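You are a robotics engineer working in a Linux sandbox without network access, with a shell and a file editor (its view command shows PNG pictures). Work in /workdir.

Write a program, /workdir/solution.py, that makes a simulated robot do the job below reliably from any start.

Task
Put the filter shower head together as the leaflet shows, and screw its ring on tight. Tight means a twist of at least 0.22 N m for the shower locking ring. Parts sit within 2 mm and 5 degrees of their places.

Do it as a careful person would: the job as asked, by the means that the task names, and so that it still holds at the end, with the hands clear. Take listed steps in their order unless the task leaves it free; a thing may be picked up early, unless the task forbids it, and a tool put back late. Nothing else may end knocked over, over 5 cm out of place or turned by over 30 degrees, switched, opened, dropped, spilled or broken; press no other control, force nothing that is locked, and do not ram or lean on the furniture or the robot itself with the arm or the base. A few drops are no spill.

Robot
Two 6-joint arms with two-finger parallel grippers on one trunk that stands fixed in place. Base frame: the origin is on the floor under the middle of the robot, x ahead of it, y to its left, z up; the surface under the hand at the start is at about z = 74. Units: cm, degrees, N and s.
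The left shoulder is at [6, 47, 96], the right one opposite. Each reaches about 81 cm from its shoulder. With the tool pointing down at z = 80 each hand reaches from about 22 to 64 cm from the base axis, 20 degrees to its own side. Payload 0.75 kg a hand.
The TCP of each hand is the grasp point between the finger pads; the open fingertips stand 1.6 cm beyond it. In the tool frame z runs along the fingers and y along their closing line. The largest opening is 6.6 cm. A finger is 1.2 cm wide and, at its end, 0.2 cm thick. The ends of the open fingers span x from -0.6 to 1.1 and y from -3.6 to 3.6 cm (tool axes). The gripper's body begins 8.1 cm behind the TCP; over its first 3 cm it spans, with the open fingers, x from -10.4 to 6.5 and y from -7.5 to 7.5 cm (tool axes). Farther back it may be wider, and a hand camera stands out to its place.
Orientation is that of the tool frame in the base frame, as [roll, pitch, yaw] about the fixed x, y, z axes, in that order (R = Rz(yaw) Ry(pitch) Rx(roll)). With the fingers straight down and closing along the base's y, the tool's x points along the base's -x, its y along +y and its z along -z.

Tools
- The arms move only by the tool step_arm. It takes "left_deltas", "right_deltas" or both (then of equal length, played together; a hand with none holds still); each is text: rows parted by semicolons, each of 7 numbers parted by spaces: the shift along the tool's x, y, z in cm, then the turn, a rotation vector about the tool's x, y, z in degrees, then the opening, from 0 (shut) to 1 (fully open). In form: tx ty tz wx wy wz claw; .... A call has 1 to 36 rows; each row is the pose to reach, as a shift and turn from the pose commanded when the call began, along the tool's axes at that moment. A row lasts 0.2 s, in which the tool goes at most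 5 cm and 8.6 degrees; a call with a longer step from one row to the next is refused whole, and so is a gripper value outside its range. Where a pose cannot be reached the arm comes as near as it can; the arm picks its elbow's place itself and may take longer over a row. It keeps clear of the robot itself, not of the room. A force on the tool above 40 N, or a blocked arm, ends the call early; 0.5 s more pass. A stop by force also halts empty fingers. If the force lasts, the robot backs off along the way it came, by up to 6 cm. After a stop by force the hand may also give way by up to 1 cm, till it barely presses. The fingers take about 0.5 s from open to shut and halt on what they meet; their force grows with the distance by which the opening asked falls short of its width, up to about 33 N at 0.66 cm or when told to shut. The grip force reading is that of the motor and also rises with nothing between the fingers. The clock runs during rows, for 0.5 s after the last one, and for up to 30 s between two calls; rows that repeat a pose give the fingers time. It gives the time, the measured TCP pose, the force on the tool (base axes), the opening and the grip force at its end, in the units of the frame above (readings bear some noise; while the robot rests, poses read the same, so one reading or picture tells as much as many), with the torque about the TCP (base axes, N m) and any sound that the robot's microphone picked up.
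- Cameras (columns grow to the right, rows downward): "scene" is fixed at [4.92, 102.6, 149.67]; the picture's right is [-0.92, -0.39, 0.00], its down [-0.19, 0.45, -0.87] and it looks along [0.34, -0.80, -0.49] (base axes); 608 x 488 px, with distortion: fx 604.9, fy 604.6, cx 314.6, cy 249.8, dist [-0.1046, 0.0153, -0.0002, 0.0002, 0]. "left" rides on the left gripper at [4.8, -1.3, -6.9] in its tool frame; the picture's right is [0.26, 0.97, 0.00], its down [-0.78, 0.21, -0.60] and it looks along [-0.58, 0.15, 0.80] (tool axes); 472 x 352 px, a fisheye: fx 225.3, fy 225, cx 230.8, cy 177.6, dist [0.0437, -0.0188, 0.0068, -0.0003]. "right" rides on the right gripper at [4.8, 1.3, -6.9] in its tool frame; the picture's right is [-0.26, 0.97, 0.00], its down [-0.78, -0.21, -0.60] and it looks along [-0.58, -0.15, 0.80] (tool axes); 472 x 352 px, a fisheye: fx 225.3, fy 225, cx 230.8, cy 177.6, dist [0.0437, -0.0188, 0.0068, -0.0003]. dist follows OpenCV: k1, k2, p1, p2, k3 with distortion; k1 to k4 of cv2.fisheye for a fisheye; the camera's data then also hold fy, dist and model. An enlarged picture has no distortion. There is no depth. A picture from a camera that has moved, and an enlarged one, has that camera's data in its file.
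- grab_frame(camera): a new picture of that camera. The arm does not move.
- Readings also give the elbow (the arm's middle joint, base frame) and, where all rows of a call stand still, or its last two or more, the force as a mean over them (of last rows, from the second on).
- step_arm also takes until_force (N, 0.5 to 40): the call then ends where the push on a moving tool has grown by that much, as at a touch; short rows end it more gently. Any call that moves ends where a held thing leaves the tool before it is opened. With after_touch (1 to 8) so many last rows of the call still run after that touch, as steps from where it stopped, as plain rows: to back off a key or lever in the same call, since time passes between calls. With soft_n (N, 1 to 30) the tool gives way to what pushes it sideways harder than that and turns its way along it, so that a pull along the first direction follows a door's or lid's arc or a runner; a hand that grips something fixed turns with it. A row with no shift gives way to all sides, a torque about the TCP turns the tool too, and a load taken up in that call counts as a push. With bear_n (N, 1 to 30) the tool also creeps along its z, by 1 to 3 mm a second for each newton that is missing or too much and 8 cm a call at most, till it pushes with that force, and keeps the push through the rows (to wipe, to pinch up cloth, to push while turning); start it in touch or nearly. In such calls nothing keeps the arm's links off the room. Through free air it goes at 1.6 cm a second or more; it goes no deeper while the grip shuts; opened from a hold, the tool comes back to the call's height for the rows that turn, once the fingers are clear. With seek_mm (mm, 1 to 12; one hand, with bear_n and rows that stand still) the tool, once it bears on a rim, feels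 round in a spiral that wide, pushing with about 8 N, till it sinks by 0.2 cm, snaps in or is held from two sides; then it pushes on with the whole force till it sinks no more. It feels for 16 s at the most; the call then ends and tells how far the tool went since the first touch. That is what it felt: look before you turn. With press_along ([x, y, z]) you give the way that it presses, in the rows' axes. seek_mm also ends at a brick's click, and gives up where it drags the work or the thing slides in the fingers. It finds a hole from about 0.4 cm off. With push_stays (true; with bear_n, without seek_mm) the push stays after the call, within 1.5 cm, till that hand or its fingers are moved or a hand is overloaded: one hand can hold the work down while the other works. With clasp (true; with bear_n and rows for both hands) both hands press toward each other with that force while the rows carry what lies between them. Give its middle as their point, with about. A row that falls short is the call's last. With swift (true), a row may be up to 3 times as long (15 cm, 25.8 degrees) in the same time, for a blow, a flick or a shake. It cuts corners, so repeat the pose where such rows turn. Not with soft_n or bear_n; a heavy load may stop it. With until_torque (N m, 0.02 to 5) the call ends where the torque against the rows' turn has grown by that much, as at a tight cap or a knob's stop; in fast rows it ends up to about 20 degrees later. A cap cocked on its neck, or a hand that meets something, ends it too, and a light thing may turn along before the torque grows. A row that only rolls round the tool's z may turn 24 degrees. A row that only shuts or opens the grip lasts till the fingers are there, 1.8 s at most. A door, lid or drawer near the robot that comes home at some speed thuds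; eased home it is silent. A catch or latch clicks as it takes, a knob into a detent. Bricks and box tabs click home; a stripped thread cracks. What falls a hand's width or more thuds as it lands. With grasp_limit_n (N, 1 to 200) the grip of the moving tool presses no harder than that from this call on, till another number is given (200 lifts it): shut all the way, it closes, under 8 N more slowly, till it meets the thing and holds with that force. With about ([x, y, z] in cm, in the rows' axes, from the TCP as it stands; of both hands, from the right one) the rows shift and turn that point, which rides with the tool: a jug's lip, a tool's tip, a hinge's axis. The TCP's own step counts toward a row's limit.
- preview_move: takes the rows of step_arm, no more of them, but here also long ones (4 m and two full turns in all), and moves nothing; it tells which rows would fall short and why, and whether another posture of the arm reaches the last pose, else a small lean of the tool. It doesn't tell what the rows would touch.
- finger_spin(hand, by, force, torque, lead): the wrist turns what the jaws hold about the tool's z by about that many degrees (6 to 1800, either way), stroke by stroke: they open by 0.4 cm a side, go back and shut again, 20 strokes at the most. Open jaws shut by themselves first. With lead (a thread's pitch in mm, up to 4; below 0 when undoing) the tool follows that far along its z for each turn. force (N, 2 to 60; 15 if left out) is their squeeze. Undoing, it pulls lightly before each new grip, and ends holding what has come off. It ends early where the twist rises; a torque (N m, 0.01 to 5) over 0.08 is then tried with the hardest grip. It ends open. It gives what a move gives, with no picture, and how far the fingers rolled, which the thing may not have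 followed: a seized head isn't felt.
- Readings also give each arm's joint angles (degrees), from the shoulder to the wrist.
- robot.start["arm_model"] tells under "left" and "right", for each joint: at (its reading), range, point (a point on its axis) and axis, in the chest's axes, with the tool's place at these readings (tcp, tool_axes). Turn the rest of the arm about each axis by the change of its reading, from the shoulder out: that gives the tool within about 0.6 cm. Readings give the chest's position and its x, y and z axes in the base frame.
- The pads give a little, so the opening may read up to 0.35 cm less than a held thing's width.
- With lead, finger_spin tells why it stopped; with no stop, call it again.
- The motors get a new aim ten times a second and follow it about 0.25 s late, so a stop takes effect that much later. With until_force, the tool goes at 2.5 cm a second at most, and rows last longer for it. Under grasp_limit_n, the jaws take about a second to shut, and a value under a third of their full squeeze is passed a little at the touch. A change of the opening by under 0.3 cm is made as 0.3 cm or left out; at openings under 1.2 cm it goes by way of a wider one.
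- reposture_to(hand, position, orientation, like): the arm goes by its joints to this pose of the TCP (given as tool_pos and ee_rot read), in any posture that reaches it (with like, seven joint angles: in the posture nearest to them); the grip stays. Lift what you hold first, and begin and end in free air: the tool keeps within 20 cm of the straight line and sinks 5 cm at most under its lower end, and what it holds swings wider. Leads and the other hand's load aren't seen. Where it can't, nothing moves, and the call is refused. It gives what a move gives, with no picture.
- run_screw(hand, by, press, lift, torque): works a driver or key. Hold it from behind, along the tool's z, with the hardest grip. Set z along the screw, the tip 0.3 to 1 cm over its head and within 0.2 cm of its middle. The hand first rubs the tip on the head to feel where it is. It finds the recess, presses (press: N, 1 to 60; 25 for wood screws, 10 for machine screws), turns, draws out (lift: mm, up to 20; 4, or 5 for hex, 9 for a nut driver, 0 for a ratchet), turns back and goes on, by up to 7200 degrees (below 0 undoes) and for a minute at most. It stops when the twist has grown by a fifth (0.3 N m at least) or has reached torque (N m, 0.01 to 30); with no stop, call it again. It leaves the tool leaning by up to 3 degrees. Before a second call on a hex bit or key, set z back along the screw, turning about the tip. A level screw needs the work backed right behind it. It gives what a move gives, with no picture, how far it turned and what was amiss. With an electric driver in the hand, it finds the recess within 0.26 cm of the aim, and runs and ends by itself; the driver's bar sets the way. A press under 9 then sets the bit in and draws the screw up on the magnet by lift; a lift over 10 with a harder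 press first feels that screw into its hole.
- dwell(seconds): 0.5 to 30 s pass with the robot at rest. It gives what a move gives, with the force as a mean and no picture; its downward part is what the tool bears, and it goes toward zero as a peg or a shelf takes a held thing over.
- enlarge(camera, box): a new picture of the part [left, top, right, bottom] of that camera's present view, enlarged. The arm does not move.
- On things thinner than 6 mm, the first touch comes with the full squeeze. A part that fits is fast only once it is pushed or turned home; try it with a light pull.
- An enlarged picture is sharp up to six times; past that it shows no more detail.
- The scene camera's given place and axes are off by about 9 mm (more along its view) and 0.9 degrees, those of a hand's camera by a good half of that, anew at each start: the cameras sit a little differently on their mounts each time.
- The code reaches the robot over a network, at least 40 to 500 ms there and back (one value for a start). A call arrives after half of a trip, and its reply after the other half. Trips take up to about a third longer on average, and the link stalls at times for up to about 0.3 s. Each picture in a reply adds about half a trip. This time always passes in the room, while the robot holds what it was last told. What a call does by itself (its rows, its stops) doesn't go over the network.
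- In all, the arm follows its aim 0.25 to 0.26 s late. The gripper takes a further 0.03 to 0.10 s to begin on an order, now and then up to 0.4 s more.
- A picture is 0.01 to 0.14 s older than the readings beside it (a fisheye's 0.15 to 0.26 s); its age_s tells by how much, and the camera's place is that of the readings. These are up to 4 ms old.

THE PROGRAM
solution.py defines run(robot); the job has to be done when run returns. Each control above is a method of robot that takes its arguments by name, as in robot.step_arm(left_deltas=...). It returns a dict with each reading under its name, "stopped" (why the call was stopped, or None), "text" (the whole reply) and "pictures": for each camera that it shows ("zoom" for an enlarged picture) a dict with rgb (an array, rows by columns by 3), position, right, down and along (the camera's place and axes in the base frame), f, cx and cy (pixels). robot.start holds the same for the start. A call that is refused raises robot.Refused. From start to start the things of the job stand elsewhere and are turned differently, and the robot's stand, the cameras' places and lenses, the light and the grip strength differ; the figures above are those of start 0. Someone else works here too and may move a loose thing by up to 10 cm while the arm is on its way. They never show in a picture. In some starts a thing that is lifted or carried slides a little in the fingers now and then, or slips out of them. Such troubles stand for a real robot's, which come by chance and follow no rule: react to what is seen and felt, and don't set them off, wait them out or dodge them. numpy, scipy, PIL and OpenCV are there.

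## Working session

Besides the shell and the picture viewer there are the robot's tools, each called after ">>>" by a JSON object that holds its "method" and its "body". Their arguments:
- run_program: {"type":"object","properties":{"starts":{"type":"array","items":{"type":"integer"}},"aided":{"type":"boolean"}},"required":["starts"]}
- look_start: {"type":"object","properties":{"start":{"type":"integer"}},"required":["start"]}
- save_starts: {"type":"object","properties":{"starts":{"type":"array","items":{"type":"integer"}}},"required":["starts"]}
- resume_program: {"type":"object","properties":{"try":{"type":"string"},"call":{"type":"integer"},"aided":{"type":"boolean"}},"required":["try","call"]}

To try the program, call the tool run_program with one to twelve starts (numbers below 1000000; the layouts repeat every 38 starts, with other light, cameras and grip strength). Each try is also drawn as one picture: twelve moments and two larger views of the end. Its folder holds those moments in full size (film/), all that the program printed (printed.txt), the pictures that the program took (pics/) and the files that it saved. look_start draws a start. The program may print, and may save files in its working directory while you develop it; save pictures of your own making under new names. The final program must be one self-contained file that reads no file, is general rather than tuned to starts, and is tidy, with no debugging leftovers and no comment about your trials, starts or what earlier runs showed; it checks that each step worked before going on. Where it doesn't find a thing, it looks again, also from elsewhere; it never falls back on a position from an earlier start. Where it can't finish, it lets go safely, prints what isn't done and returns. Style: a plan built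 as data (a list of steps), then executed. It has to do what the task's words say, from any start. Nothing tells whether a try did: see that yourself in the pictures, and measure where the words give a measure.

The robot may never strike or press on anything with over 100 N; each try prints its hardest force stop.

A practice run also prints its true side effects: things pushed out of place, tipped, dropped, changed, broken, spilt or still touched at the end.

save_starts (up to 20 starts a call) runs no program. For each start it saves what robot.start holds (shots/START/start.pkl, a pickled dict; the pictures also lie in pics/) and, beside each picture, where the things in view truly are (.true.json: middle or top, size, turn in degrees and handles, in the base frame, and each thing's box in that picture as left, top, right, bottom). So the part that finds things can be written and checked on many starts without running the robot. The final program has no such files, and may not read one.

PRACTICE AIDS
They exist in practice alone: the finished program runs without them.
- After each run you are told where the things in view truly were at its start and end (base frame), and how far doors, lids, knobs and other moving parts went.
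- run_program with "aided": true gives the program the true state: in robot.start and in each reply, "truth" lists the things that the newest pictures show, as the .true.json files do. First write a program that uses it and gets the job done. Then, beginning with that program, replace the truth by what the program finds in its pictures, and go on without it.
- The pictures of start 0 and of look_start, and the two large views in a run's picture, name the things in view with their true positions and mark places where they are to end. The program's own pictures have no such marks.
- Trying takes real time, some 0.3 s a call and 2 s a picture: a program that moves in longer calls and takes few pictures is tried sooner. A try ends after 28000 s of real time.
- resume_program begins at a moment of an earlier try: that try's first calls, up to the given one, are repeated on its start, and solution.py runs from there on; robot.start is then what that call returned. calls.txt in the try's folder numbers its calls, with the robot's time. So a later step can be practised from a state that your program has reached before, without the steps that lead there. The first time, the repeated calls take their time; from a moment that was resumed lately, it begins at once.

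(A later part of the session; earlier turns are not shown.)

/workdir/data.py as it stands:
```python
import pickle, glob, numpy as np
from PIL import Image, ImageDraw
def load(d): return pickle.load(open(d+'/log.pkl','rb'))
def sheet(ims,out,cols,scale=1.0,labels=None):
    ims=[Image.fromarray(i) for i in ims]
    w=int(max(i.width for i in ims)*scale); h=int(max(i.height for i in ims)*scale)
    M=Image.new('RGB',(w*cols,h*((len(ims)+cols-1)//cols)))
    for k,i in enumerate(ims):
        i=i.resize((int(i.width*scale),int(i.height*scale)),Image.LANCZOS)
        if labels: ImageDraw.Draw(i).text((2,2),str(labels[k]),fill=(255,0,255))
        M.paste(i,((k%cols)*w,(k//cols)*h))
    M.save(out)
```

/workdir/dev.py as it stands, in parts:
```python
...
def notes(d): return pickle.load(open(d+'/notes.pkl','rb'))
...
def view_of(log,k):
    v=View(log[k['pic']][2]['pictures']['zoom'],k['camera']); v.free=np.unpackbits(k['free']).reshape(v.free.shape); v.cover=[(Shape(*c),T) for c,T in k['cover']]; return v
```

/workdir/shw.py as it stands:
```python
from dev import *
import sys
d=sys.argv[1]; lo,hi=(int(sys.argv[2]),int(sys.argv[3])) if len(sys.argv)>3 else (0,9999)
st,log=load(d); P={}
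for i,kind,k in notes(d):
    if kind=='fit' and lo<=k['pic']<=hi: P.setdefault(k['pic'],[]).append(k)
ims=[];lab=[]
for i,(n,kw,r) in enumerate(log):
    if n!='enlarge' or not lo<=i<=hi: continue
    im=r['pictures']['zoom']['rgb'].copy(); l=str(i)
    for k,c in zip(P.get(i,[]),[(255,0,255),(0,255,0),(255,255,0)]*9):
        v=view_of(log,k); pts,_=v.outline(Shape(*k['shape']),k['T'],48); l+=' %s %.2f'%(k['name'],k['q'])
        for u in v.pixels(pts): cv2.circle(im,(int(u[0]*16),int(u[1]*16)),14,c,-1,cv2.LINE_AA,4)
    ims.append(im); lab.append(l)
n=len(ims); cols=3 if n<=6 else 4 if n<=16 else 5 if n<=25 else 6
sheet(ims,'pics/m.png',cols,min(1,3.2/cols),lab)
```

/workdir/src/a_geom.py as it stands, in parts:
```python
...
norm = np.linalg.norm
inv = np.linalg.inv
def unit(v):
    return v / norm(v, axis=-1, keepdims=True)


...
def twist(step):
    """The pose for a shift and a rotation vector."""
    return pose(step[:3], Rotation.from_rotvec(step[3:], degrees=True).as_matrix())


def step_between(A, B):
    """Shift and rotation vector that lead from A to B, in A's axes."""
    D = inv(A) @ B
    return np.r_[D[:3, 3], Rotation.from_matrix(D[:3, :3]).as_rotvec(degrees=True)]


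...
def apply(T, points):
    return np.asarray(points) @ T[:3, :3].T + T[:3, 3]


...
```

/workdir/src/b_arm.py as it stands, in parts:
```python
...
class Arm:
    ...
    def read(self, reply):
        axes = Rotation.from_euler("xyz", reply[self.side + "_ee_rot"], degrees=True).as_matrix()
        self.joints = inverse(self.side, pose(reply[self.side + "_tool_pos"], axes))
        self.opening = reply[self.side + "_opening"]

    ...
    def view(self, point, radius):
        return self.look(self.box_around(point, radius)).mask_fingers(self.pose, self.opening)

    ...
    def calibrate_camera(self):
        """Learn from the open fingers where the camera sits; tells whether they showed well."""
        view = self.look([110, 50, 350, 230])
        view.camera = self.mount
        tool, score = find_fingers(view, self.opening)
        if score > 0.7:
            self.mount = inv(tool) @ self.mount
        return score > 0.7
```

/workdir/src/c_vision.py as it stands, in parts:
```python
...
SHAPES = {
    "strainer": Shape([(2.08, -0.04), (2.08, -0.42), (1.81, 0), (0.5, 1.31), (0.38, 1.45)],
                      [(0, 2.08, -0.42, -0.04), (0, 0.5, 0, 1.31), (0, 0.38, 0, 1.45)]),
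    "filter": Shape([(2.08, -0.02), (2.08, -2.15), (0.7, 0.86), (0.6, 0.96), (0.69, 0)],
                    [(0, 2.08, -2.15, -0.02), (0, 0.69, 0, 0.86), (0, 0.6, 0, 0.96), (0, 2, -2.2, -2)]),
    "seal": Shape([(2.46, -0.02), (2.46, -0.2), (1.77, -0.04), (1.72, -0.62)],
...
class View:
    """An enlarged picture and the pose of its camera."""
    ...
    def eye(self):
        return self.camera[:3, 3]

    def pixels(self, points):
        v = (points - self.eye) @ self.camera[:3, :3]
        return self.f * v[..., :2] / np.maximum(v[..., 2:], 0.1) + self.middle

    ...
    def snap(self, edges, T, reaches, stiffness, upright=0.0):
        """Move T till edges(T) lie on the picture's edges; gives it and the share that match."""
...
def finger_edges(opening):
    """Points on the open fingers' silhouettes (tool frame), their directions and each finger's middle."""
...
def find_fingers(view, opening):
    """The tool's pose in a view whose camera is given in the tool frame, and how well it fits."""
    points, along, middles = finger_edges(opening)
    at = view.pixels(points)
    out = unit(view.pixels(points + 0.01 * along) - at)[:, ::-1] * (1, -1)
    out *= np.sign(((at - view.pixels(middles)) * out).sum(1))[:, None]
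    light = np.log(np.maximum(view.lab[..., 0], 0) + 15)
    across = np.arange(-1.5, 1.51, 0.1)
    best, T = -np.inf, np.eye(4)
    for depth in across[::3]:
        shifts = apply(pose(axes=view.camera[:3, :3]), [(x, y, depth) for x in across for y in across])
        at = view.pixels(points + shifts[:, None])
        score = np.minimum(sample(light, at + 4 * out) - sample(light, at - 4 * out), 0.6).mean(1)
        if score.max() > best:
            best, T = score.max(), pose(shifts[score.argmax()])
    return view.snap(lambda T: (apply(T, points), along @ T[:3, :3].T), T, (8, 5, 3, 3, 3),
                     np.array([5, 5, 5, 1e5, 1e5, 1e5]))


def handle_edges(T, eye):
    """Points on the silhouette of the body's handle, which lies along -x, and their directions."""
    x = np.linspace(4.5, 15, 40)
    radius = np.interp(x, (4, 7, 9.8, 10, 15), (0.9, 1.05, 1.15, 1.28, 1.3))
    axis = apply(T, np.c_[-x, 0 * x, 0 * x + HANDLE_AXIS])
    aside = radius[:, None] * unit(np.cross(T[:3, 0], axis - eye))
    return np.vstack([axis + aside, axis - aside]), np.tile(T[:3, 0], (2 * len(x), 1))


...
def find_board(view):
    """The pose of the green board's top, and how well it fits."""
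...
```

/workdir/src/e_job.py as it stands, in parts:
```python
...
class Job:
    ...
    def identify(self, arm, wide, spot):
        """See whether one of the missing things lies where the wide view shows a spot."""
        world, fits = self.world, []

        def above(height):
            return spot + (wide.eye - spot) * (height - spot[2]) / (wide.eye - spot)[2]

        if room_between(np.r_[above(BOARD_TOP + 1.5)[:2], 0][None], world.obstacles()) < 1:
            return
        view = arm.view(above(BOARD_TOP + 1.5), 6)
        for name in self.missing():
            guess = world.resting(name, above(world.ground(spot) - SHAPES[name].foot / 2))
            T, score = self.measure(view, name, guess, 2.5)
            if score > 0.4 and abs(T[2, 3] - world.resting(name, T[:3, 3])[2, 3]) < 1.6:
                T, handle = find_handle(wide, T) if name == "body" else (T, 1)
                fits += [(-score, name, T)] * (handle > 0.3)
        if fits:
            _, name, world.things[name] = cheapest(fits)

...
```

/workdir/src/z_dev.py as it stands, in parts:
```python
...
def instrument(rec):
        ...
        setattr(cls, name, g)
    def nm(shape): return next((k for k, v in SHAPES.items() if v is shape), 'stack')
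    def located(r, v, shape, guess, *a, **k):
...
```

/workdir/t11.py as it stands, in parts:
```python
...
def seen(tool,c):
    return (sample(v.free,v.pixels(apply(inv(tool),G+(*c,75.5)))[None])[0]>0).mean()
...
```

```bash
cd /workdir && wc -l src/*.py; grep -hE "mount|board" runs/013_start*/trace.txt | cut -c1-90 | head -30; grep -h "calib" runs/013_start*/trace.txt | cut -c1-120; cat > t13.py <<'E'
from dev import *
import sys
ims=[];lab=[]
for d in sys.argv[1:]:
    st,log=load(d); n=0
    for i,kind,k in notes(d):
        if kind=='look' and log[i][1]['box'][0]==110 and n<4:
            n+=1; v=View(log[i][2]['pictures']['zoom'],k['mount']); T,q=find_fingers(v,k['opening']); im=v.rgb.copy()
            for u in v.pixels(apply(T,finger_edges(k['opening'])[0])): cv2.circle(im,(int(u[0]*16),int(u[1]*16)),14,(255,0,255),-1,cv2.LINE_AA,4)
            ims.append(im); lab.append('%s %.2f %s'%(k['side'],q,T[:3,3]))
sheet(ims,'pics/m.png',3,1,lab)
E
python3 t13.py runs/013_start5
```

```text
   92 src/a_geom.py
  196 src/b_arm.py
  318 src/c_vision.py
  255 src/d_plan.py
  401 src/e_job.py
   81 src/z_dev.py
 1343 total
  1    2.1 mount right True [ 4.99  0.92 -7.28]
  3    5.2 mount left True [ 4.82 -1.21 -7.97]
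  5    8.6    board 0.83 [46.5   7.3  74.55] [-0.2 -1.3]
  7   11.7    board 0.79 [47.95  5.66 74.32] [-3.4  2.3]
  1    1.8 mount left True [ 5.5  -1.13 -7.31]
  3    4.2 mount right True [ 4.89  0.84 -7.09]
  5    6.8    board 0.86 [42.71 -2.26 75.01] [-3.9 -2.6]
  7    9.5    board 0.9 [42.6  -2.36 75.5 ] [-3.1  1.4]
  1    2.0 mount left True [ 4.54 -1.37 -6.61]
  3    4.4 mount right True [ 4.75  1.18 -6.97]
  5    7.0    board 0.91 [40.19 -5.06 74.96] [3.  1.7]
  7    9.7    board 0.89 [40.97 -3.93 75.3 ] [-0.3  0.1]
  1    2.1 mount right False [ 4.8   1.24 -6.96]
  3    5.1 mount right False [ 4.8   1.24 -6.96]
  5    8.0 mount right False [ 4.8   1.24 -6.96]
  7   10.9 mount right False [ 4.8   1.24 -6.96]
  9   13.7 mount right False [ 4.8   1.24 -6.96]
 11   16.6 mount right False [ 4.8   1.24 -6.96]
 13   19.5 mount right False [ 4.8   1.24 -6.96]
 15   22.3 mount right False [ 4.8   1.24 -6.96]
 17   25.1 mount right False [ 4.8   1.24 -6.96]
 19   28.0 mount right False [ 4.8   1.24 -6.96]
 21   30.9 mount right False [ 4.8   1.24 -6.96]
 23   33.8 mount right False [ 4.8   1.24 -6.96]
 25   36.6 mount right False [ 4.8   1.24 -6.96]
 27   39.5 mount right False [ 4.8   1.24 -6.96]
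 29   42.3 mount right False [ 4.8   1.24 -6.96]
  5    8.6    calib left [ 0.   -0.32 -0.32 -0.63 -0.26 -0.37] [46.35  6.42 75.2 ] [-0. -0.]
  7   11.7    calib right [-0.   -0.65 -0.82  3.1   1.22  1.37] [45.63  7.18 75.14] [-0.4 -0.1]
  7   11.7    calib left [-0.08 -1.06  0.24 -0.62  0.01 -0.48] [46.02  6.77 75.2 ] [ 0.1 -0.1]
  7   11.7    calib right [-0.4  -0.61 -1.07  3.09  1.55  1.59] [45.99  6.79 75.16] [-0.2 -0.1]
  5    6.8    calib left [-0.   -0.16 -0.2  -3.62  0.39 -1.53] [39.98 -4.1  75.18] [-0.3 -0.1]
  7    9.5    calib right [-0.   -0.06 -0.13  2.53  0.78  1.16] [40.38 -1.46 75.17] [-0.3 -0. ]
  7    9.5    calib left [ 0.75 -1.52  0.78 -3.53  1.   -1.87] [40.21 -2.84 75.2 ] [-0.1 -0.2]
  7    9.5    calib right [-0.54 -1.64  1.    2.47  1.51  1.44] [40.22 -2.71 75.19] [-0.   0.2]
  5    7.0    calib left [-0.   -0.11 -0.11  2.54 -0.22  1.21] [42.2  -3.89 75.2 ] [0.2 0.1]
  7    9.7    calib right [0.   0.03 0.02 0.2  0.08 0.1 ] [40.77 -3.9  75.2 ] [-0.  0.]
  7    9.7    calib left [-0.5  -0.71  0.36  2.47 -0.06  1.47] [41.51 -3.91 75.21] [ 0.2 -0. ]
  7    9.7    calib right [-0.53  0.68 -0.5   0.11 -0.13  0.23] [41.45 -3.91 75.19] [-0.1 -0.1]
```

View /workdir/pics/m.png

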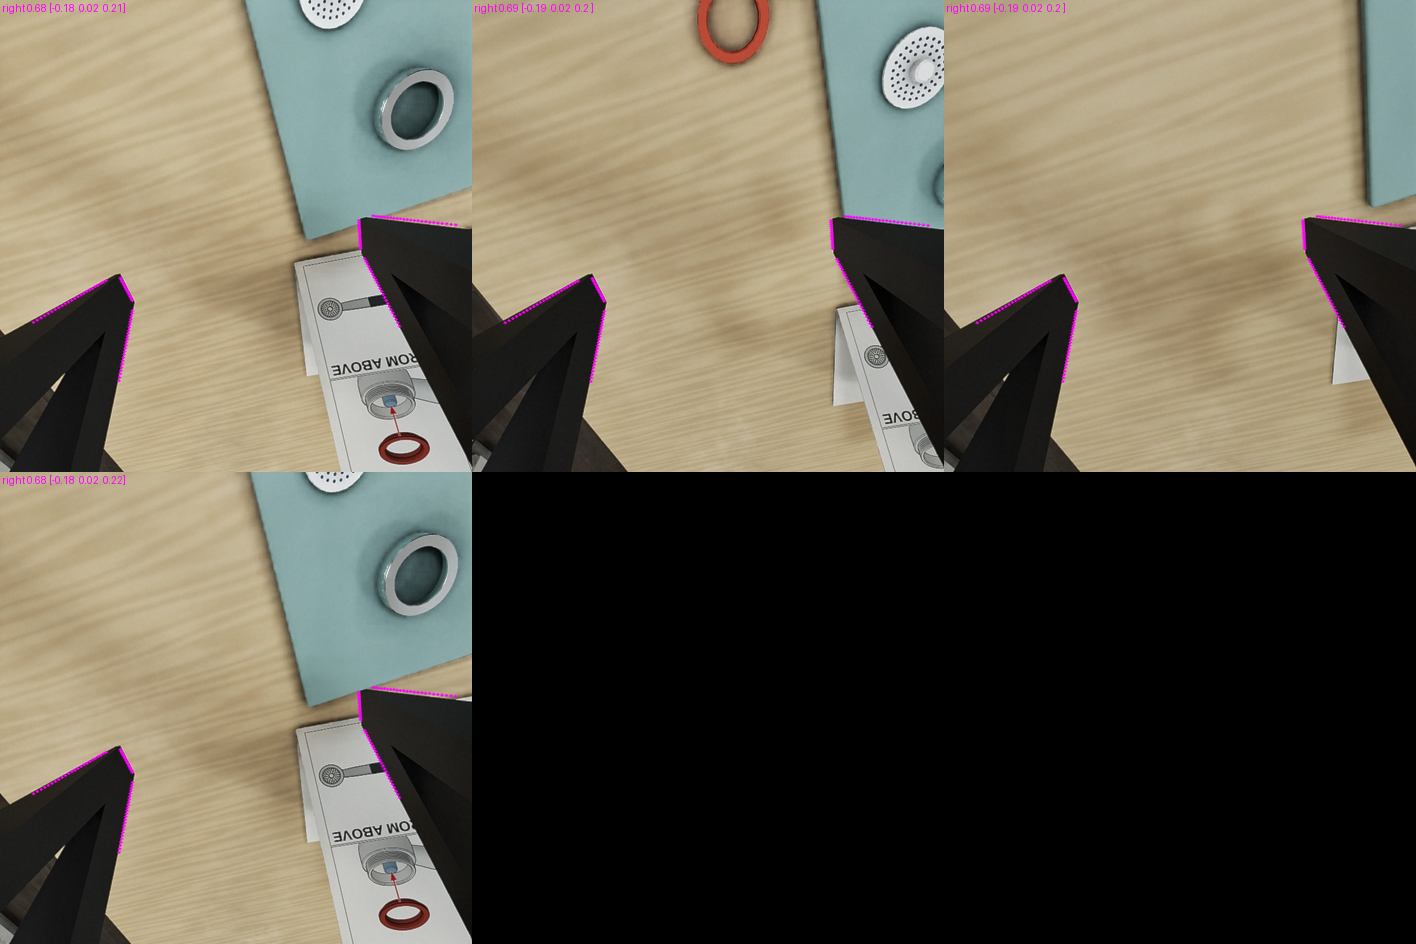

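```bash
cd /workdir && cat > t14.py <<'E'
from dev import *
R=[]
for d in sorted(glob.glob('runs/01[123]_*')):
    st,log=load(d); seen=set()
    for i,kind,k in notes(d):
        if kind=='look' and log[i][1]['box'][0]==110 and (k['side'] not in seen):
            seen.add(k['side']); v=View(log[i][2]['pictures']['zoom'],k['mount']); T,q=find_fingers(v,k['opening'])
            P,A,_=finger_edges(k['opening']); e=lambda T:(apply(T,P),A@T[:3,:3].T)
            T2,q2=v.snap(e,T,(5,4,3,3,3,3,3,3),np.array([5,5,5,.05,.05,.05]))
            s=step_between(np.eye(4),T2); R.append(np.r_[k['side']=='left',q,q2,s,apply(T2,(.3,0,1.4))-apply(T,(.3,0,1.4))]); 
R=np.array(R)
for sd in (0,1):
    X=R[R[:,0]==sd]; print(X[:,1:].mean(0)); print(X[:,1:].std(0)); print(X[:,2].min())
print(R[:10,1:])
E
python3 t14.py
```

```text
[ 0.9   0.96  0.06  0.03  0.06  0.13 -0.03  0.13 -0.    0.    0.01]
[0.07 0.02 0.43 0.37 0.5  0.33 0.42 0.31 0.01 0.01 0.01]
0.8978563094162965
[ 0.88  0.97 -0.24 -0.08  0.29 -0.25 -0.   -0.06 -0.    0.    0.01]
[0.07 0.01 0.33 0.32 0.44 0.33 0.38 0.36 0.01 0.01 0.01]
0.9561623584785448
[[ 0.92  0.96 -0.02 -0.05  1.04  0.05  0.24 -0.29  0.   -0.01  0.01]
 [ 0.94  0.96 -0.24  0.34  0.33 -0.34 -0.56 -0.05 -0.01  0.   -0.01]
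 [ 0.8   0.96 -0.54  0.09  0.27 -0.06 -0.34 -0.7  -0.02 -0.03  0.02]
 [ 0.94  0.96 -0.24 -0.38 -0.19  0.22 -0.16 -0.07 -0.01 -0.01  0.  ]
 [ 0.9   0.98 -0.39  0.26  0.25 -0.5   0.14  0.11 -0.    0.01  0.01]
 [ 0.85  0.94 -0.87 -0.24  1.5   0.29 -0.71 -0.28 -0.02 -0.01 -0.  ]
 [ 0.97  0.98  0.03 -0.73  0.16 -0.02  0.07 -0.16  0.   -0.01  0.  ]
 [ 0.88  0.96  0.41 -0.99 -0.37  0.61  0.03  0.74 -0.01  0.02  0.04]
 [ 0.8   0.97 -0.77 -0.16  0.38 -0.27 -0.13  0.53 -0.01  0.02 -0.  ]
 [ 0.9   0.95 -0.05  0.46  0.16 -0.25  0.07  0.18  0.    0.01 -0.  ]]
```

```bash
cd /workdir && python3 - <<'E'
p='src/c_vision.py'; s=open(p).read()
a=s.index('    return view.snap(lambda T: (apply(T, points), along'); b=s.index('def handle_edges(')
s=s[:a]+'''    for reaches, turning in (((8, 5, 3), 1e5), ((5, 4, 3, 3, 3, 3, 3), 0.05)):
        T, score = view.snap(lambda T: (apply(T, points), along @ T[:3, :3].T), T, reaches, np.repeat([5, turning], 3))
    return T, score


'''+s[b:]
open(p,'w').write(s)
p='src/b_arm.py'; s=open(p).read()
s=s.replace('score > 0.7','score > 0.8')
open(p,'w').write(s)
p='src/e_job.py'; s=open(p).read()
s=s.replace('''                fits += [(-score, name, T)] * (handle > 0.3)
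''','''                if handle > 0.3:
                    fits.append((-score, name, T))
''')
open(p,'w').write(s)
E
cat src/[a-z]_*.py > solution.py
```

```text
(no output)
```

>>> {"method": "run_program", "body": {"starts": [2,5,0,18], "aided": true}}

```text
start 2: the program ran to its end; ended at 580 s after 695 calls; force stops 0; side effects: none; picture: runs/014_start2/film.png
truly, at the start (base frame, cm): hand shower body middle [35.4, 5.7, 77.5], turned -89.0 degrees; mesh strainer middle [49.9, -2.5, 76.1], turned -82.0 degrees; bead filter middle [51.0, 7.8, 76.8], turned -169.0 degrees; shower seal middle [32.1, -20.7, 75.6], turned 95.0 degrees; spray plate middle [31.7, -29.0, 75.2], turned 19.0 degrees; shower locking ring middle [34.8, -12.3, 76.2], turned -89.0 degrees; green work board middle [41.2, -4.7, 74.6], turned -89.0 degrees; shower head leaflet middle [68.6, 1.8, 87.3], turned -90.0 degrees
truly, at the end (base frame, cm): hand shower body middle [31.9, 3.8, 77.5], turned -81.0 degrees; mesh strainer middle [33.1, -3.6, 76.7], turned -61.0 degrees; bead filter middle [33.1, -3.7, 77.9], turned -170.0 degrees; shower seal middle [33.0, -3.6, 79.7], turned 93.0 degrees; spray plate middle [31.7, -29.1, 75.2], turned 19.0 degrees; shower locking ring middle [34.8, -12.3, 76.2], turned -89.0 degrees; green work board middle [41.2, -4.7, 74.6], turned -89.0 degrees; boat funnel middle [39.5, 58.5, 76.2], turned -90.0 degrees; shower head leaflet middle [68.6, 1.8, 87.3], turned -90.0 degrees; boat funnel middle [39.5, 64.0, 76.2], turned -90.0 degrees; funnel crown middle [31.5, 66.1, 74.6], turned -90.0 degrees; upper deck middle [48.5, 65.0, 75.0], turned -90.0 degrees; funnel crown middle [31.5, 72.3, 74.6], turned -90.0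 degrees; wheelhouse middle [39.5, 71.5, 75.2], turned -80.0 degrees
Could not put the filter in: the filter is not where it was
Could not put the seal in: the right arm was stopped: stopped in row 5 (right hand): the held thing left the tool; the commanded pose is now the measured one
Could not put the seal in: the seal is not seated
Could not find the body and the parts: not found: seal
Could not find the body and the parts: not found: seal
Could not find the body and the parts: not found: seal
Could not find the body and the parts: not found: seal
Could not find the body and the parts: not found: seal

start 5: the program ran to its end; ended at 260 s after 149 calls; force stops 0; side effects: none; picture: runs/014_start5/film.png
truly, at the start (base frame, cm): hand shower body middle [35.7, 18.5, 77.5], turned -84.0 degrees; mesh strainer middle [51.3, 7.7, 76.1], turned -174.0 degrees; bead filter middle [49.4, 22.0, 76.8], turned 169.0 degrees; shower seal middle [29.0, -21.2, 74.4], turned -73.0 degrees; spray plate middle [35.4, -8.5, 76.1], turned 166.0 degrees; shower locking ring middle [45.2, -2.9, 76.2], turned -79.0 degrees; green work board middle [39.8, 7.5, 74.6], turned -86.0 degrees; shower head leaflet middle [69.0, 5.2, 87.3], turned -94.0 degrees; boat funnel middle [39.5, 68.5, 76.2], turned -90.0 degrees
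truly, at the end (base frame, cm): hand shower body middle [33.1, 7.6, 77.5], turned -103.0 degrees; mesh strainer middle [31.4, 0.2, 76.7], turned 165.0 degrees; bead filter middle [31.4, 0.1, 77.9], turned 137.0 degrees; shower seal middle [31.2, 0.2, 80.0], turned -87.0 degrees; spray plate middle [35.4, -8.5, 76.1], turned 166.0 degrees; shower locking ring middle [45.2, -2.9, 76.2], turned -79.0 degrees; green work board middle [39.8, 7.5, 74.6], turned -86.0 degrees; shower head leaflet middle [69.0, 5.2, 87.3], turned -94.0 degrees; boat funnel middle [39.5, 68.5, 76.2], turned -90.0 degrees
Could not put the seal in: the fingers missed the seal
Could not put the seal in: the fingers missed the seal
Could not put the seal in: the fingers missed the seal
Could not put the seal in: the seal is not seated
Could not put the seal in: the seal is not where it was

start 0: the program ran to its end; ended at 287 s after 200 calls; force stops 0; side effects: none; picture: runs/014_start0/film.png
truly, at the start (base frame, cm): hand shower body middle [43.3, 13.3, 77.5], turned -63.0 degrees; mesh strainer middle [59.3, -11.5, 76.1], turned -22.0 degrees; bead filter middle [59.1, 15.2, 76.8], turned 38.0 degrees; shower seal middle [48.7, -16.4, 75.2], turned 2.0 degrees; spray plate middle [31.0, 2.7, 75.8], turned 147.0 degrees; shower locking ring middle [39.4, -1.2, 76.2], turned -88.0 degrees; green work board middle [45.7, 6.5, 74.6], turned -88.0 degrees
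truly, at the end (base frame, cm): hand shower body middle [41.7, 14.4, 77.5], turned -61.0 degrees; mesh strainer middle [59.4, -11.5, 76.1], turned -22.0 degrees; bead filter middle [59.1, 15.2, 76.8], turned 38.0 degrees; shower seal middle [48.7, -16.4, 75.2], turned 2.0 degrees; spray plate middle [31.0, 2.7, 75.8], turned 147.0 degrees; shower locking ring middle [45.7, -5.9, 76.2], turned -89.0 degrees; green work board middle [45.7, 6.5, 74.6], turned -88.0 degrees; shower head leaflet middle [74.9, 10.0, 87.3], turned -88.0 degrees
Could not lay the body within reach: the left arm was stopped: stopped in row 3 (left hand): the held thing left the tool; the commanded pose is now the measured one
Could not lay the body within reach: the left arm was stopped: stopped in row 3 (left hand): the held thing left the tool; the commanded pose is now the measured one
Could not lay the body within reach: the left arm was stopped: stopped in row 4 (left hand): the held thing left the tool; the commanded pose is now the measured one
Could not lay the body within reach: the left arm was stopped: stopped in row 4 (left hand): the held thing left the tool; the commanded pose is now the measured one
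Could not lay the body within reach: the left arm was stopped: stopped in row 4 (left hand): the held thing left the tool; the commanded pose is now the measured one

start 18: the program ran to its end; ended at 602 s after 728 calls; force stops 0; side effects: shower body is still touched; picture: runs/014_start18/film.png
truly, at the start (base frame, cm): hand shower body middle [38.5, 1.4, 77.5], turned 16.0 degrees; mesh strainer middle [31.1, -21.4, 76.1], turned 96.0 degrees; bead filter middle [49.2, -10.7, 76.8], turned 122.0 degrees; shower seal middle [52.6, -19.2, 75.6], turned 143.0 degrees; spray plate middle [38.3, -28.2, 74.9], turned -117.0 degrees; shower locking ring middle [35.0, -10.2, 76.2], turned -90.0 degrees; green work board middle [41.4, -2.7, 74.6], turned -90.0 degrees; shower head leaflet middle [70.4, -1.3, 87.3], turned -95.0 degrees
truly, at the end (base frame, cm): hand shower body middle [26.5, 39.8, 90.1], turned -66.0 degrees; mesh strainer middle [28.6, 36.7, 96.6], turned 139.0 degrees; bead filter middle [27.5, 36.7, 96.9], turned -169.0 degrees; shower seal middle [25.8, 36.8, 97.3], turned -110.0 degrees; spray plate middle [24.9, 36.8, 97.4], turned -93.0 degrees; shower locking ring middle [39.1, 5.1, 76.2], turned -29.0 degrees; boat funnel middle [39.5, 58.5, 76.2], turned -90.0 degrees; green work board middle [41.4, -2.7, 74.6], turned -90.0 degrees; boat funnel middle [39.5, 64.0, 76.2], turned -90.0 degrees; funnel crown middle [31.5, 66.1, 74.6], turned -90.0 degrees; upper deck middle [48.5, 65.0, 75.0], turned -90.0 degrees; funnel crown middle [31.5, 72.3, 74.6], turned -90.0 degrees; wheelhouse middle [39.5, 71.5, 75.2], turned -80.0 degrees
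Could not put the filter in: the filter is not where it was
Could not put the seal in: the fingers missed the seal
Could not put the seal in: the fingers missed the seal
Could not put the seal in: the fingers missed the seal
Could not put the seal in: the right arm was stopped: stopped in row 4 (right hand): the held thing left the tool; the commanded pose is now the measured one
Could not put the locking ring on: the ring is not seated
Could not put the locking ring on: the fingers missed the ring
Could not put the locking ring on: the body is not where it was
Could not find the body and the parts: not found: body
Could not find the body and the parts: not found: body
Could not find the body and the parts: not found: body
Could not find the body and the parts: not found: body
Could not find the body and the parts: not found: body
```

```bash
cd /workdir && grep -E "FOUND|LIE|choose|grip|TROUBLE|hsnap|PUTDOWN|handle" runs/014_start0/trace.txt | cut -c1-200 | head -32; echo; awk '/choose seal/{f=1} f' runs/014_start5/trace.txt | grep -E "choose|grip|TROUBLE|seal|SEAT|TRUTH" | grep -v FOUND | cut -c1-190 | head -40
```

```text
 33   37.6    handle 0.62 -61.5
 34   37.6 LIE 8.97 [37.24 -2.42 79.8 ] -80.0 ['ring']
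 34   37.6 choose ring right (45, 0)
 37   53.4 choose ring right (45, 0)
 46   69.7    grip right 0.0 -> 5.85 12.5
 50   78.0    grip right 6.6 -> 6.59 0.1
 52   81.3 PUTDOWN
 52   81.3 choose body left (0, 0)
 56   88.0    handle 0.67 -63.0
 56   88.0 choose body left (0, 0)
 58   92.6    hsnap 0.74 [0.09 0.05 0.  ]
 61   98.8    grip left 0.0 -> 2.29 32.9
 62  100.9 TROUBLE the left arm was stopped: stopped in row 3 (left hand): the held thing left the tool; the commanded pose is now the measured one
 63  102.4    grip left 0.0 -> 0.0 23.2
 64  104.2    grip left 0.9 -> 1.0 0.0
 85  121.1    handle 0.64 -60.75
 85  121.1 LIE 4.95 [37.24 -2.42 79.8 ] -80.0 []
 85  121.1 choose body left (0, 0)
 89  131.6    handle 0.71 -62.25
 89  131.6 choose body left (0, 0)
 91  136.7    hsnap 0.74 [0.14 0.08 0.  ]
 98  149.9    grip left 0.0 -> 2.26 32.4
 99  151.9 TROUBLE the left arm was stopped: stopped in row 3 (left hand): the held thing left the tool; the commanded pose is now the measured one
100  153.4    grip left 0.0 -> 0.0 26.0
101  155.0    grip left 0.9 -> 1.0 0.0
122  171.9    handle 0.66 -60.0
122  171.9 LIE 4.95 [37.24 -2.42 79.8 ] -80.0 []
122  171.9 choose body left (0, 0)
126  182.6    handle 0.69 -61.5
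126  182.6 choose body left (0, 0)
128  187.6    hsnap 0.75 [0.11 0.06 0.  ]
131  193.9    grip left 0.0 -> 2.29 32.3

 83  145.3 choose seal right (60, 0)
 86  153.4 choose seal right (45, 0)
 93  167.0    grip right 0.0 -> 0.0 5.1
 93  167.0 TROUBLE the fingers missed the seal
 94  168.7    grip right 0.9 -> 0.81 0.0
 96  172.1 choose seal right (45, 0)
 98  173.8 choose seal right (45, 0)
105  187.0    grip right 0.0 -> 0.0 22.1
105  187.0 TROUBLE the fingers missed the seal
106  188.7    grip right 0.9 -> 0.99 0.0
108  192.1 choose seal right (45, 0)
110  193.8 choose seal right (45, 0)
117  207.2    grip right 0.0 -> 0.0 15.7
117  207.2 TROUBLE the fingers missed the seal
118  208.9    grip right 0.9 -> 0.81 0.2
120  212.3 choose seal right (45, 0)
122  214.0 choose seal right (45, 0)
128  225.8    grip right 0.0 -> 0.6 11.5
130  229.7    fit seal 0.77 [32.63  0.08 84.45] [-3.5  2.9] moved [ 0.01 -0.18 -0.47]
130  229.7    held seal [ 0.45 -2.11  1.54] [0.2 3.4]
132  232.4    fit seal 0.75 [32.33  0.85 83.67] [-0.4 -0.5] moved [-0.   -0.    0.01]
132  232.4    held seal [ 0.45 -2.11  1.53] [0.2 3.4]
140  248.7    grip right 1.5 -> 1.5 0.0
144  253.4    fit seal 0.78 [31.99  0.55 80.33] [ 6.1 -0.9] moved [-0.17 -0.05  0.3 ]
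144  253.4 SEAT seal False
144  253.4 TRUTH bo[33.1, 7.6]/0/79.8 st[31.4, 0.2]/0/77.7 fi[31.4, 0.1]/0/79.5 se[31.2, 0.2]/7/80.7 pl[35.4, -8.5]/0/77.0 ri[45.2, -2.9]/0/77.1
144  253.4 TROUBLE the seal is not seated
145  256.0    grip right 6.6 -> 6.6 0.0
146  257.5 choose seal right (165, 0)
148  259.4 TROUBLE the seal is not where it was
```

```bash
cd /workdir && awk '/choose seal/{f=1} f' runs/014_start2/trace.txt | grep -vE "FOUND" | cut -c1-170 | head -48 | grep -v "move r"; echo; awk '/choose ring/{f=1} f' runs/014_start18/trace.txt | grep -vE "FOUND|move " | cut -c1-200 | head -36
```

```text
 71  114.1 choose seal right (45, 0)
 72  118.4       move l [28. 36. 98.] miss [ 0.42  0.01 -0.43] q [-26. -21. 126.  -2.  73. -28.] 
 74  121.1    fit stack 0.82 [ 31.94 -20.26  76.31] [-1.5 -1.7] moved [-0.52 -0.23 -0.7 ]
 74  121.1 choose seal right (45, 0)
 76  123.5    fit stack 0.76 [ 31.99 -20.34  76.15] [-0.7 -1.1] moved [ 0.05 -0.08 -0.17]
 76  123.5    calib right [-0.02  0.96 -1.31 -0.04  1.34  1.19] [ 32.01 -20.24  76.12] [-0.6 -0.9]
 79  129.4    grip right 0.0 -> 0.69 23.4
 80  131.4 step_arm stopped in row 5 (right hand): the held thing left the tool; the commanded pose is now the measured one
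 80  131.4 TROUBLE the right arm was stopped: stopped in row 5 (right hand): the held thing left the tool; the commanded pose is now the measured one
 81  132.7    grip right 0.0 -> 0.0 0.0
 82  134.1    grip right 0.9 -> 0.8 0.1
 86  137.9    fit stack 0.76 [ 31.61 -20.01  77.12] [-4.4 -1.8] moved [-0.79 -0.03  1.12]
 86  137.9 LIE 3.44 [33.37 -3.17 79.8 ] -80.0 []
 86  137.9 choose body left (0, 0)
 88  146.5       move l [33.6  2.  94. ] miss [-0.17 -0.09  1.57] q [-58.  40.  56.  -2.  86. -32.] 
 89  146.5    fit stack 0.52 [35.67 -1.33 80.16] [0.1 0.1] moved [-0.03  0.12  0.17]
 90  146.5    handle 0.78 -87.75
 90  146.5 choose body left (0, 0)
 91  150.5       move l [35.5  3.9 84.4] miss [-0.04  0.09 -0.05] q [-55.  41.  69.  -2.  70.  30.] 
 92  150.5    hsnap 0.66 [ 0.14  0.01 -0.  ]
 93  152.2       move l [35.6  3.9 80.9] miss [-0.06 -0.03  0.03] q [-55.  44.  71.  -2.  65.  30.] 
 94  154.3       move l [35.6  3.9 78.4] miss [-0.   -0.06  0.01] q [-55.  46.  72.  -2.  62.  30.] 
 95  155.7    grip left 0.0 -> 2.35 32.5
 96  158.6       move l [32.4  2.  80.3] miss [ 0.19 -0.09  0.39] q [-60.  45.  72.  -2.  64.  18.] 
 97  160.8       move l [32.4  2.  77.8] miss [-0.01  0.   -0.36] q [-59.  46.  73.  -2.  61.  19.] [-1.7, 2.9, 8.3]
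 98  162.1    grip left 3.25 -> 3.25 0.1
 99  163.4       move l [32.5  1.9 81.1] miss [-0.14  0.09 -0.23] q [-59.  43.  72.  -2.  64.  19.] [-0.8, 1.1, -7.3]
100  164.8       move l [32.7  1.8 87. ] miss [-0.08  0.1  -0.45] q [-59.  38.  69.  -2.  71.  19.] 
100  164.8 PUTDOWN
101  166.3       move l [32.7  0.8 93.8] miss [-0.02 -0.1   0.08] q [-60.  39.  55.  -2.  86.  13.] 
102  166.3    fit stack 0.57 [33.25 -3.01 80.41] [-0.4  0.1] moved [-0.12  0.16  0.61]
103  166.3    handle 0.64 -81.0
103  166.3 choose seal right (45, 0)
104  170.7       move l [28. 36. 98.] miss [ 0.24  0.02 -0.39] q [-26. -21. 126.  -3.  73. -28.] 
106  173.2    fit stack 0.82 [ 31.42 -19.88  76.33] [-1.4 -1.6] moved [-0.19  0.13 -0.79]
106  173.2 choose seal right (45, 0)
108  175.8    fit stack 0.76 [ 31.44 -19.91  76.17] [-0.5 -0.9] moved [ 0.02 -0.03 -0.16]
108  175.8    calib right [ 0.08  1.22 -1.67 -0.15  1.62  1.42] [ 31.46 -19.83  76.14] [-0.5 -0.7]

304  354.8 choose ring right (45, 0)
306  358.4    fit stack 0.68 [34.16 -9.89 77.62] [ 0.4 -0.2] moved [ 0.71  0.99 -0.88]
306  358.4 choose ring right (45, 0)
308  360.9    fit stack 0.67 [34.23 -9.87 77.37] [-0.4 -0.2] moved [ 0.07  0.02 -0.25]
308  360.9    calib right [-0.39  0.52 -1.03  2.52  1.97  1.82] [34.24 -9.86 77.35] [-0.4 -0.2]
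311  366.3    grip right 0.0 -> 5.85 12.5
313  369.1    fit ring 0.67 [32.33  0.42 86.61] [ 0.3 -0.1] moved [ 0.06  0.01 -0.13]
313  369.1    held ring [0.08 0.01 0.27] [-0.3 -0.8]
313  369.1    fit stack 0.74 [32.31  0.39 79.43] [-0.2 -0.1] moved [ 0.1  -0.02 -0.64]
315  371.1    fit ring 0.65 [32.41  0.32 84.92] [-0.6  0.2] moved [-0. -0.  0.]
315  371.1    held ring [0.09 0.02 0.27] [-0.3 -0.5]
315  371.1    fit stack 0.64 [32.31  0.38 79.47] [-0.1 -0.1] moved [ 0.   -0.01  0.04]
323  384.6    grip right 6.6 -> 6.6 0.1
327  388.4    fit ring 0.45 [32.21  0.02 79.68] [ -2.6 -20.8] moved [-0.1  -0.36 -1.39]
327  388.4 SEAT ring False
327  388.4 TRUTH bo[31.5, 7.4]/0/79.8 st[33.2, 0.0]/0/77.7 fi[33.2, 0.0]/0/79.5 se[33.1, 0.0]/0/80.1 pl[33.1, 0.1]/0/81.5 ri[33.5, 0.7]/28/83.4
327  388.4 TROUBLE the ring is not seated
328  390.2    grip right 6.6 -> 6.6 0.0
329  391.4 choose ring right (150, 0)
331  393.6    fit stack 0.62 [32.43  0.43 78.28] [1.5 4.4] moved [ 0.22  0.41 -1.4 ]
331  393.6 choose ring right (165, 0)
333  397.0    fit stack 0.57 [32.21  0.14 77.49] [-29.4  -7.1] moved [-0.22 -0.29 -0.79]
339  407.5    grip right 0.0 -> 6.25 12.6
339  407.5 TROUBLE the fingers missed the ring
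340  408.7    grip right 6.6 -> 6.53 0.1
342  411.3 choose ring left (345, 0)
345  420.0    fit stack 0.57 [33.48 -0.7  80.07] [ 1.4 -1.2] moved [ 1.27 -0.84  2.58]
345  420.0 choose ring left (45, 0)
347  424.5    fit stack 0.49 [32.79 -0.62 80.29] [0. 2.] moved [-0.68  0.08  0.22]
354  435.6    grip left 0.0 -> 5.78 13.0
356  437.2    fit ring 0.44 [32.15  1.4  86.08] [-9.5 20.7] moved [-0.04  0.86  0.16]
356  437.2    held ring [ 0.81  0.34 -0.01] [23.2  2.1]
356  437.2    fit stack 0.2 [32.11 -0.39 79.24] [-0.  0.] moved [-0.2  -0.76 -0.23]
356  437.2 TROUBLE the body is not where it was
357  439.0    grip left 0.0 -> 5.74 13.3
362  446.1    fit stack 0.35 [37.62  4.87 77.17] [0.1 0.3] moved [-0.88 -0.81 -2.63]
```

```bash
cd /workdir && sed -i "s/def nm(shape): return next((k for k, v in SHAPES.items() if v is shape), 'stack')/def nm(shape): return next((k for k, v in SHAPES.items() if v.circles == shape.circles), 'stack')/" src/z_dev.py && python3 shw.py runs/014_start18 306 356; cp pics/m.png pics/m1.png; python3 - <<'E'
import os; os.chdir('/workdir')
from dev import *
st,log=load('runs/014_start0')
for i in range(57,64):
    n,k,r=log[i]; print(i,n,{a:(b if len(str(b))<200 else str(b)[:330]) for a,b in k.items()} if i>60 else '',r.get('left_tool_pos'),r.get('left_opening'),r.get('left_grip_force'),r.get('left_contact_force'))
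for i in (57,58,60,61,62,63):
    if log[i][2].get('truth'): print(i,[(t['centre'],t['tilt'],t['foot_top_z']) for t in log[i][2]['truth'] if 'body' in t['name']])
print([t for t in st['truth'] if 'body' in t['name']])
E
ls runs/014_start0 runs/014_start0/film | head -40
```

```text
57 step_arm  [44.48, 11.69, 84.29] 6.59 0.1 [1.8, -2.8, 5.3]
58 enlarge  None None None None
59 step_arm  [44.49, 11.62, 80.99] 5.22 0.1 [3.2, -2.0, 4.9]
60 step_arm  [44.34, 11.69, 78.32] 5.22 0.1 [3.3, -1.6, 4.8]
61 step_arm {'left_deltas': '-0.000 0.000 0.000 0.000 -0.000 0.000 0.000;-0.000 0.000 0.000 0.000 -0.000 0.000 0.000;-0.000 0.000 0.000 -0.000 -0.000 0.000 0.000', 'grasp_limit_n': 33} [44.33, 11.69, 78.29] 2.29 32.9 [-2.0, 0.8, 6.7]
62 step_arm {'left_deltas': '-0.708 0.305 -4.747 -0.752 -2.098 -0.039 0.000;-0.612 0.292 -7.372 -0.761 -2.095 -0.062 0.000;-0.515 0.279 -9.997 -0.768 -2.092 -0.087 0.000;-1.344 -2.569 -8.229 -0.144 -0.273 4.439 0.000;-2.422 -5.306 -8.243 -0.212 -0.267 8.682 0.000;-3.499 -8.043 -8.257 -0.281 -0.261 12.927 0.000;-4.574 -10.779 -8.269 -0.349 -0.253 17.174 0.00'} [44.42, 11.53, 85.06] 0.0 23.0 [0.1, -0.5, 0.0]
63 step_arm {'left_deltas': '0.000 0.000 -0.000 -0.000 -0.000 0.000 0.000;0.000 0.000 -0.000 -0.000 -0.000 0.000 0.000;0.000 0.000 -0.000 -0.000 -0.000 0.000 0.000'} [44.43, 11.53, 85.05] 0.0 23.2 [0.3, -0.9, -0.3]
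57 [([43.3, 13.3, 77.5], 0, [75.2, 79.8])]
58 [([43.3, 13.3, 77.5], 0, [75.2, 79.8])]
60 [([43.3, 13.3, 77.5], 0, [75.2, 79.8])]
61 [([43.3, 13.3, 77.5], 0, [75.2, 79.8])]
62 [([42.9, 13.5, 77.5], 0, [75.2, 79.8])]
63 [([42.9, 13.5, 77.5], 0, [75.2, 79.8])]
[{'name': 'hand shower body', 'centre': [43.3, 13.3, 77.5], 'size': [20.8, 5.6, 4.6], 'yaw': -63.0, 'tilt': 0, 'foot_top_z': [75.2, 79.8]}]
runs/014_start0:
calls.txt
film
film.png
log.pkl
notes.pkl
pics
printed.txt
solution.py
trace.txt

runs/014_start0/film:
00_0s.png
01_17s.png
02_40s.png
03_59s.png
04_76s.png
05_99s.png
06_123s.png
07_148s.png
08_174s.png
09_205s.png
10_255s.png
11_287s.png
```

View /workdir/pics/m1.png

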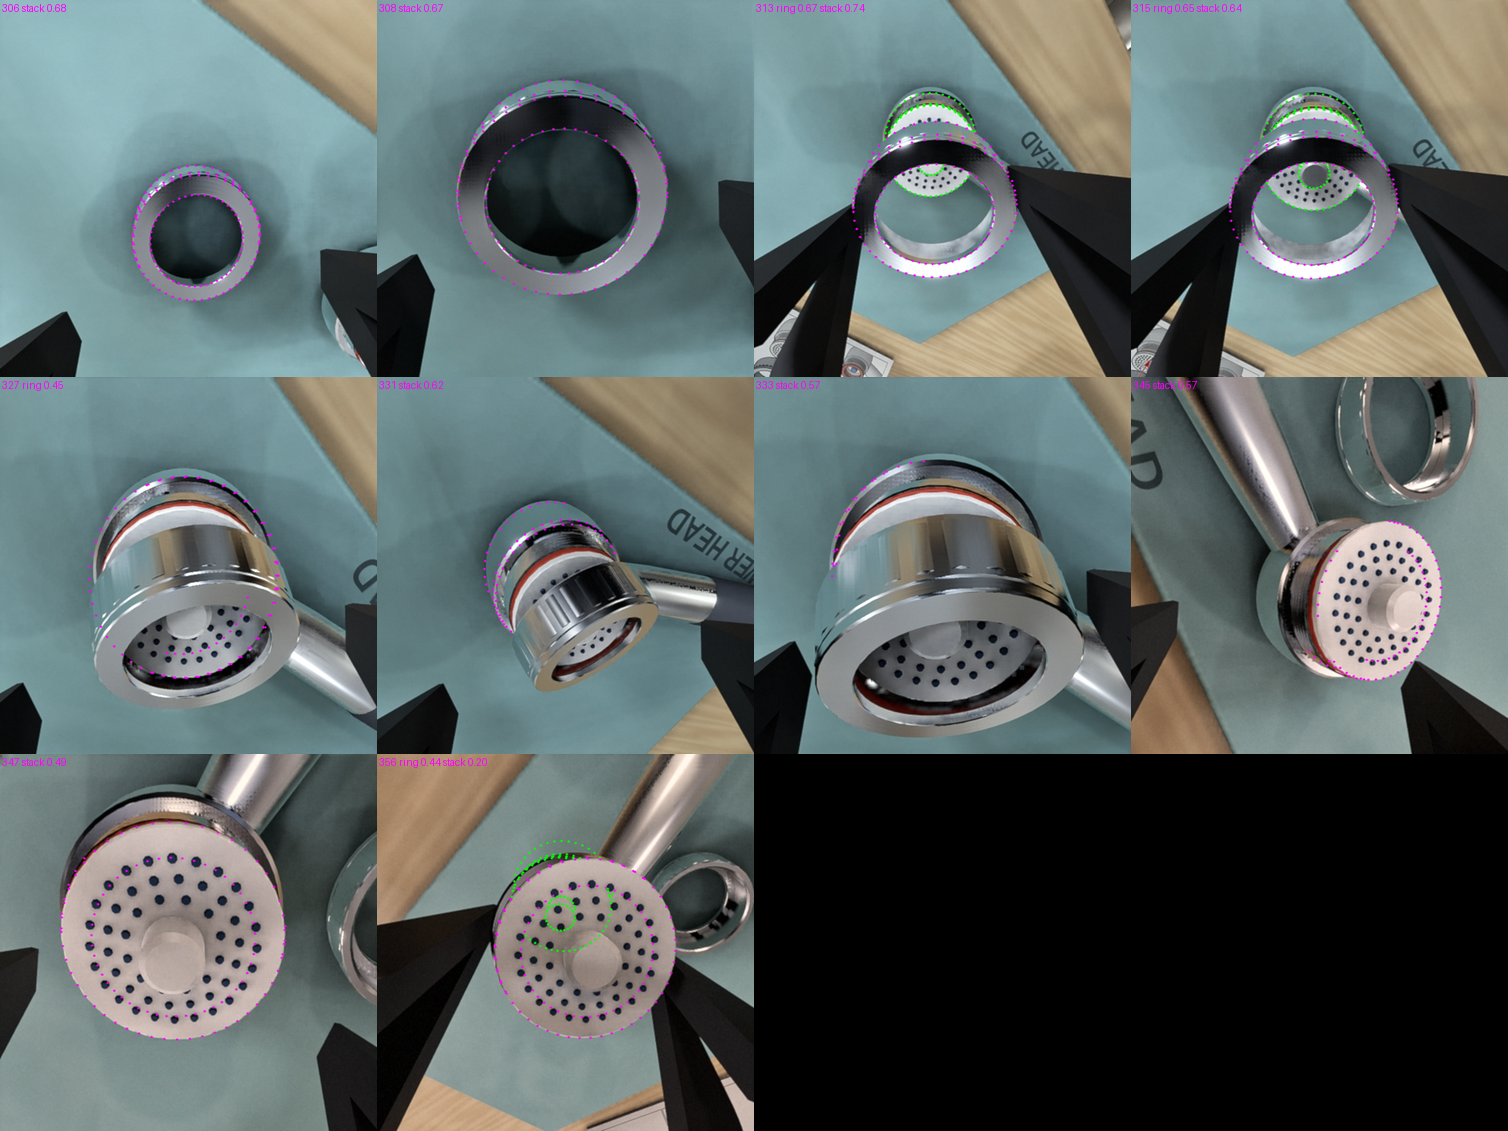

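```bash
cd /workdir && cat > t15.py <<'E'
from dev import *
import sys
rat={}
for d in sorted(glob.glob('runs/014_*')):
    st,log=load(d); N=notes(d)
    th={t['name'].split()[-1]:t for t in st['truth']}
    sp=[(i,k) for i,kind,k in N if kind=='spots']; i0,k0=sp[0]; i1=next((i for i in range(i0+1,len(log)) if log[i][0]!='enlarge'))
    best={}
    for i,kind,k in N:
        if kind=='fit' and i0<=i<i1:
            n=next(n for n,s in SHAPES.items() if s.circles==k['shape'][0])
            if n not in th: continue
            t=th[n]; s=SHAPES[n]; c=np.array(t['centre'])
            if n=='body': c=c+7.6*np.r_[np.cos(np.radians(t['yaw'])),np.sin(np.radians(t['yaw'])),0]
            m=apply(k['T'],(0,0,(s.top+s.foot)/2))
            if norm(m[:2]-c[:2])<2.5 and k['q']>best.get(n,(0.45,))[0]: best[n]=(k['q'],apply(inv(k['camera']),m),c)
    cam=k0['camera']; names=list(best); V=np.array([best[n][1] for n in names]); C=np.array([best[n][2] for n in names])
    r=least_squares(lambda s:(unit(apply(inv(cam@twist(s)),C))-unit(V)).ravel()*40,np.zeros(6)); c2=cam@twist(r.x)
    print(d,'rms %.3f'%np.sqrt((r.fun**2).mean()),'cam shift',c2[:3,3]-cam[:3,3],r.x[3:],{n:round(float(norm(V[j])/norm(C[j]-c2[:3,3])),3) for j,n in enumerate(names)})
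    v=view_of(log,k0); v.camera=c2; B,q=find_board(v); print('   board',q,B[:3,3],np.degrees(B[:2,2]),th['board']['centre'],th['board']['size'])
E
python3 t15.py; python3 - <<'E'
import os; os.chdir('/workdir')
from dev import *
st,log=load('runs/014_start0')
for i in (10,11,12,37,39,58):
    n,k,r=log[i]
    if n=='enlarge': p=r['pictures']['zoom']; print(k,p['f'],p['cx'],p['cy'],p['rgb'].shape,[x for x in p if x not in('rgb',)],p['along'])
print(st['pictures']['right']['f'],st['pictures']['right']['along'])
E
```

```text
runs/014_start0 rms 0.025 cam shift [ 0.5  -0.33 -0.38] [ 0.94  0.1  -0.37] {'seal': 0.973, 'strainer': 1.01, 'filter': 1.003, 'ring': 0.966}
   board 0.7876082189611625 [45.7   6.5  74.42] [0.59 0.28] [45.7, 6.5, 74.6] [44.0, 28.0, 1.2]
runs/014_start18 rms 0.047 cam shift [1.83 0.54 0.48] [ 0.72 -1.59  1.18] {'filter': 0.998, 'plate': 0.996, 'strainer': 0.994, 'seal': 0.974, 'ring': 0.959, 'body': 0.969}
   board 0.895468874993526 [41.53 -2.51 75.31] [1.45 0.04] [41.4, -2.7, 74.6] [44.0, 28.0, 1.2]
runs/014_start2 rms 0.027 cam shift [-1.08  0.6  -0.73] [-1.47 -1.75 -0.77] {'plate': 1.011, 'strainer': 1.011, 'seal': 0.986, 'filter': 1.006, 'ring': 0.978}
   board 0.881421774059928 [41.29 -4.76 74.44] [-1.09  1.33] [41.2, -4.7, 74.6] [44.0, 28.0, 1.2]
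runs/014_start5 rms 0.026 cam shift [ 0.93 -1.    1.2 ] [ 3.04 -1.34  1.64] {'plate': 0.991, 'filter': 1.001, 'strainer': 1.015, 'seal': 0.953, 'ring': 0.966}
   board 0.8673276924785205 [39.71  7.42 75.47] [ 3.52 -0.5 ] [39.8, 7.5, 74.6] [44.0, 28.0, 1.2]
{'camera': 'right', 'box': [230, 0, 293, 62]} 1051.2 52.9 1058.3 (472, 472, 3) ['position', 'right', 'down', 'along', 'f', 'cx', 'cy', 'age_s'] [ 0.87  0.26 -0.43]
{'camera': 'right', 'box': [130, 57, 190, 117]} 1343.7 714.2 845.5 (472, 472, 3) ['position', 'right', 'down', 'along', 'f', 'cx', 'cy', 'age_s'] [ 0.87  0.26 -0.43]
{'camera': 'right', 'box': [161, 94, 213, 146]} 1760.8 599.1 711.7 (472, 472, 3) ['position', 'right', 'down', 'along', 'f', 'cx', 'cy', 'age_s'] [ 0.87  0.26 -0.43]
{'camera': 'right', 'box': [148, 15, 326, 193]} 471.9 217.2 436.3 (472, 472, 3) ['position', 'right', 'down', 'along', 'f', 'cx', 'cy', 'age_s'] [ 0.54  0.29 -0.79]
{'camera': 'right', 'box': [156, 47, 319, 211]} 559.0 214.6 382.7 (472, 472, 3) ['position', 'right', 'down', 'along', 'f', 'cx', 'cy', 'age_s'] [ 0.56  0.28 -0.78]
{'camera': 'left', 'box': [103, 0, 354, 250]} 299.2 241.4 348.6 (472, 472, 3) ['position', 'right', 'down', 'along', 'f', 'cx', 'cy', 'age_s'] [ 0.39 -0.44 -0.81]
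225.3 [ 0.57 -0.16 -0.81]
```

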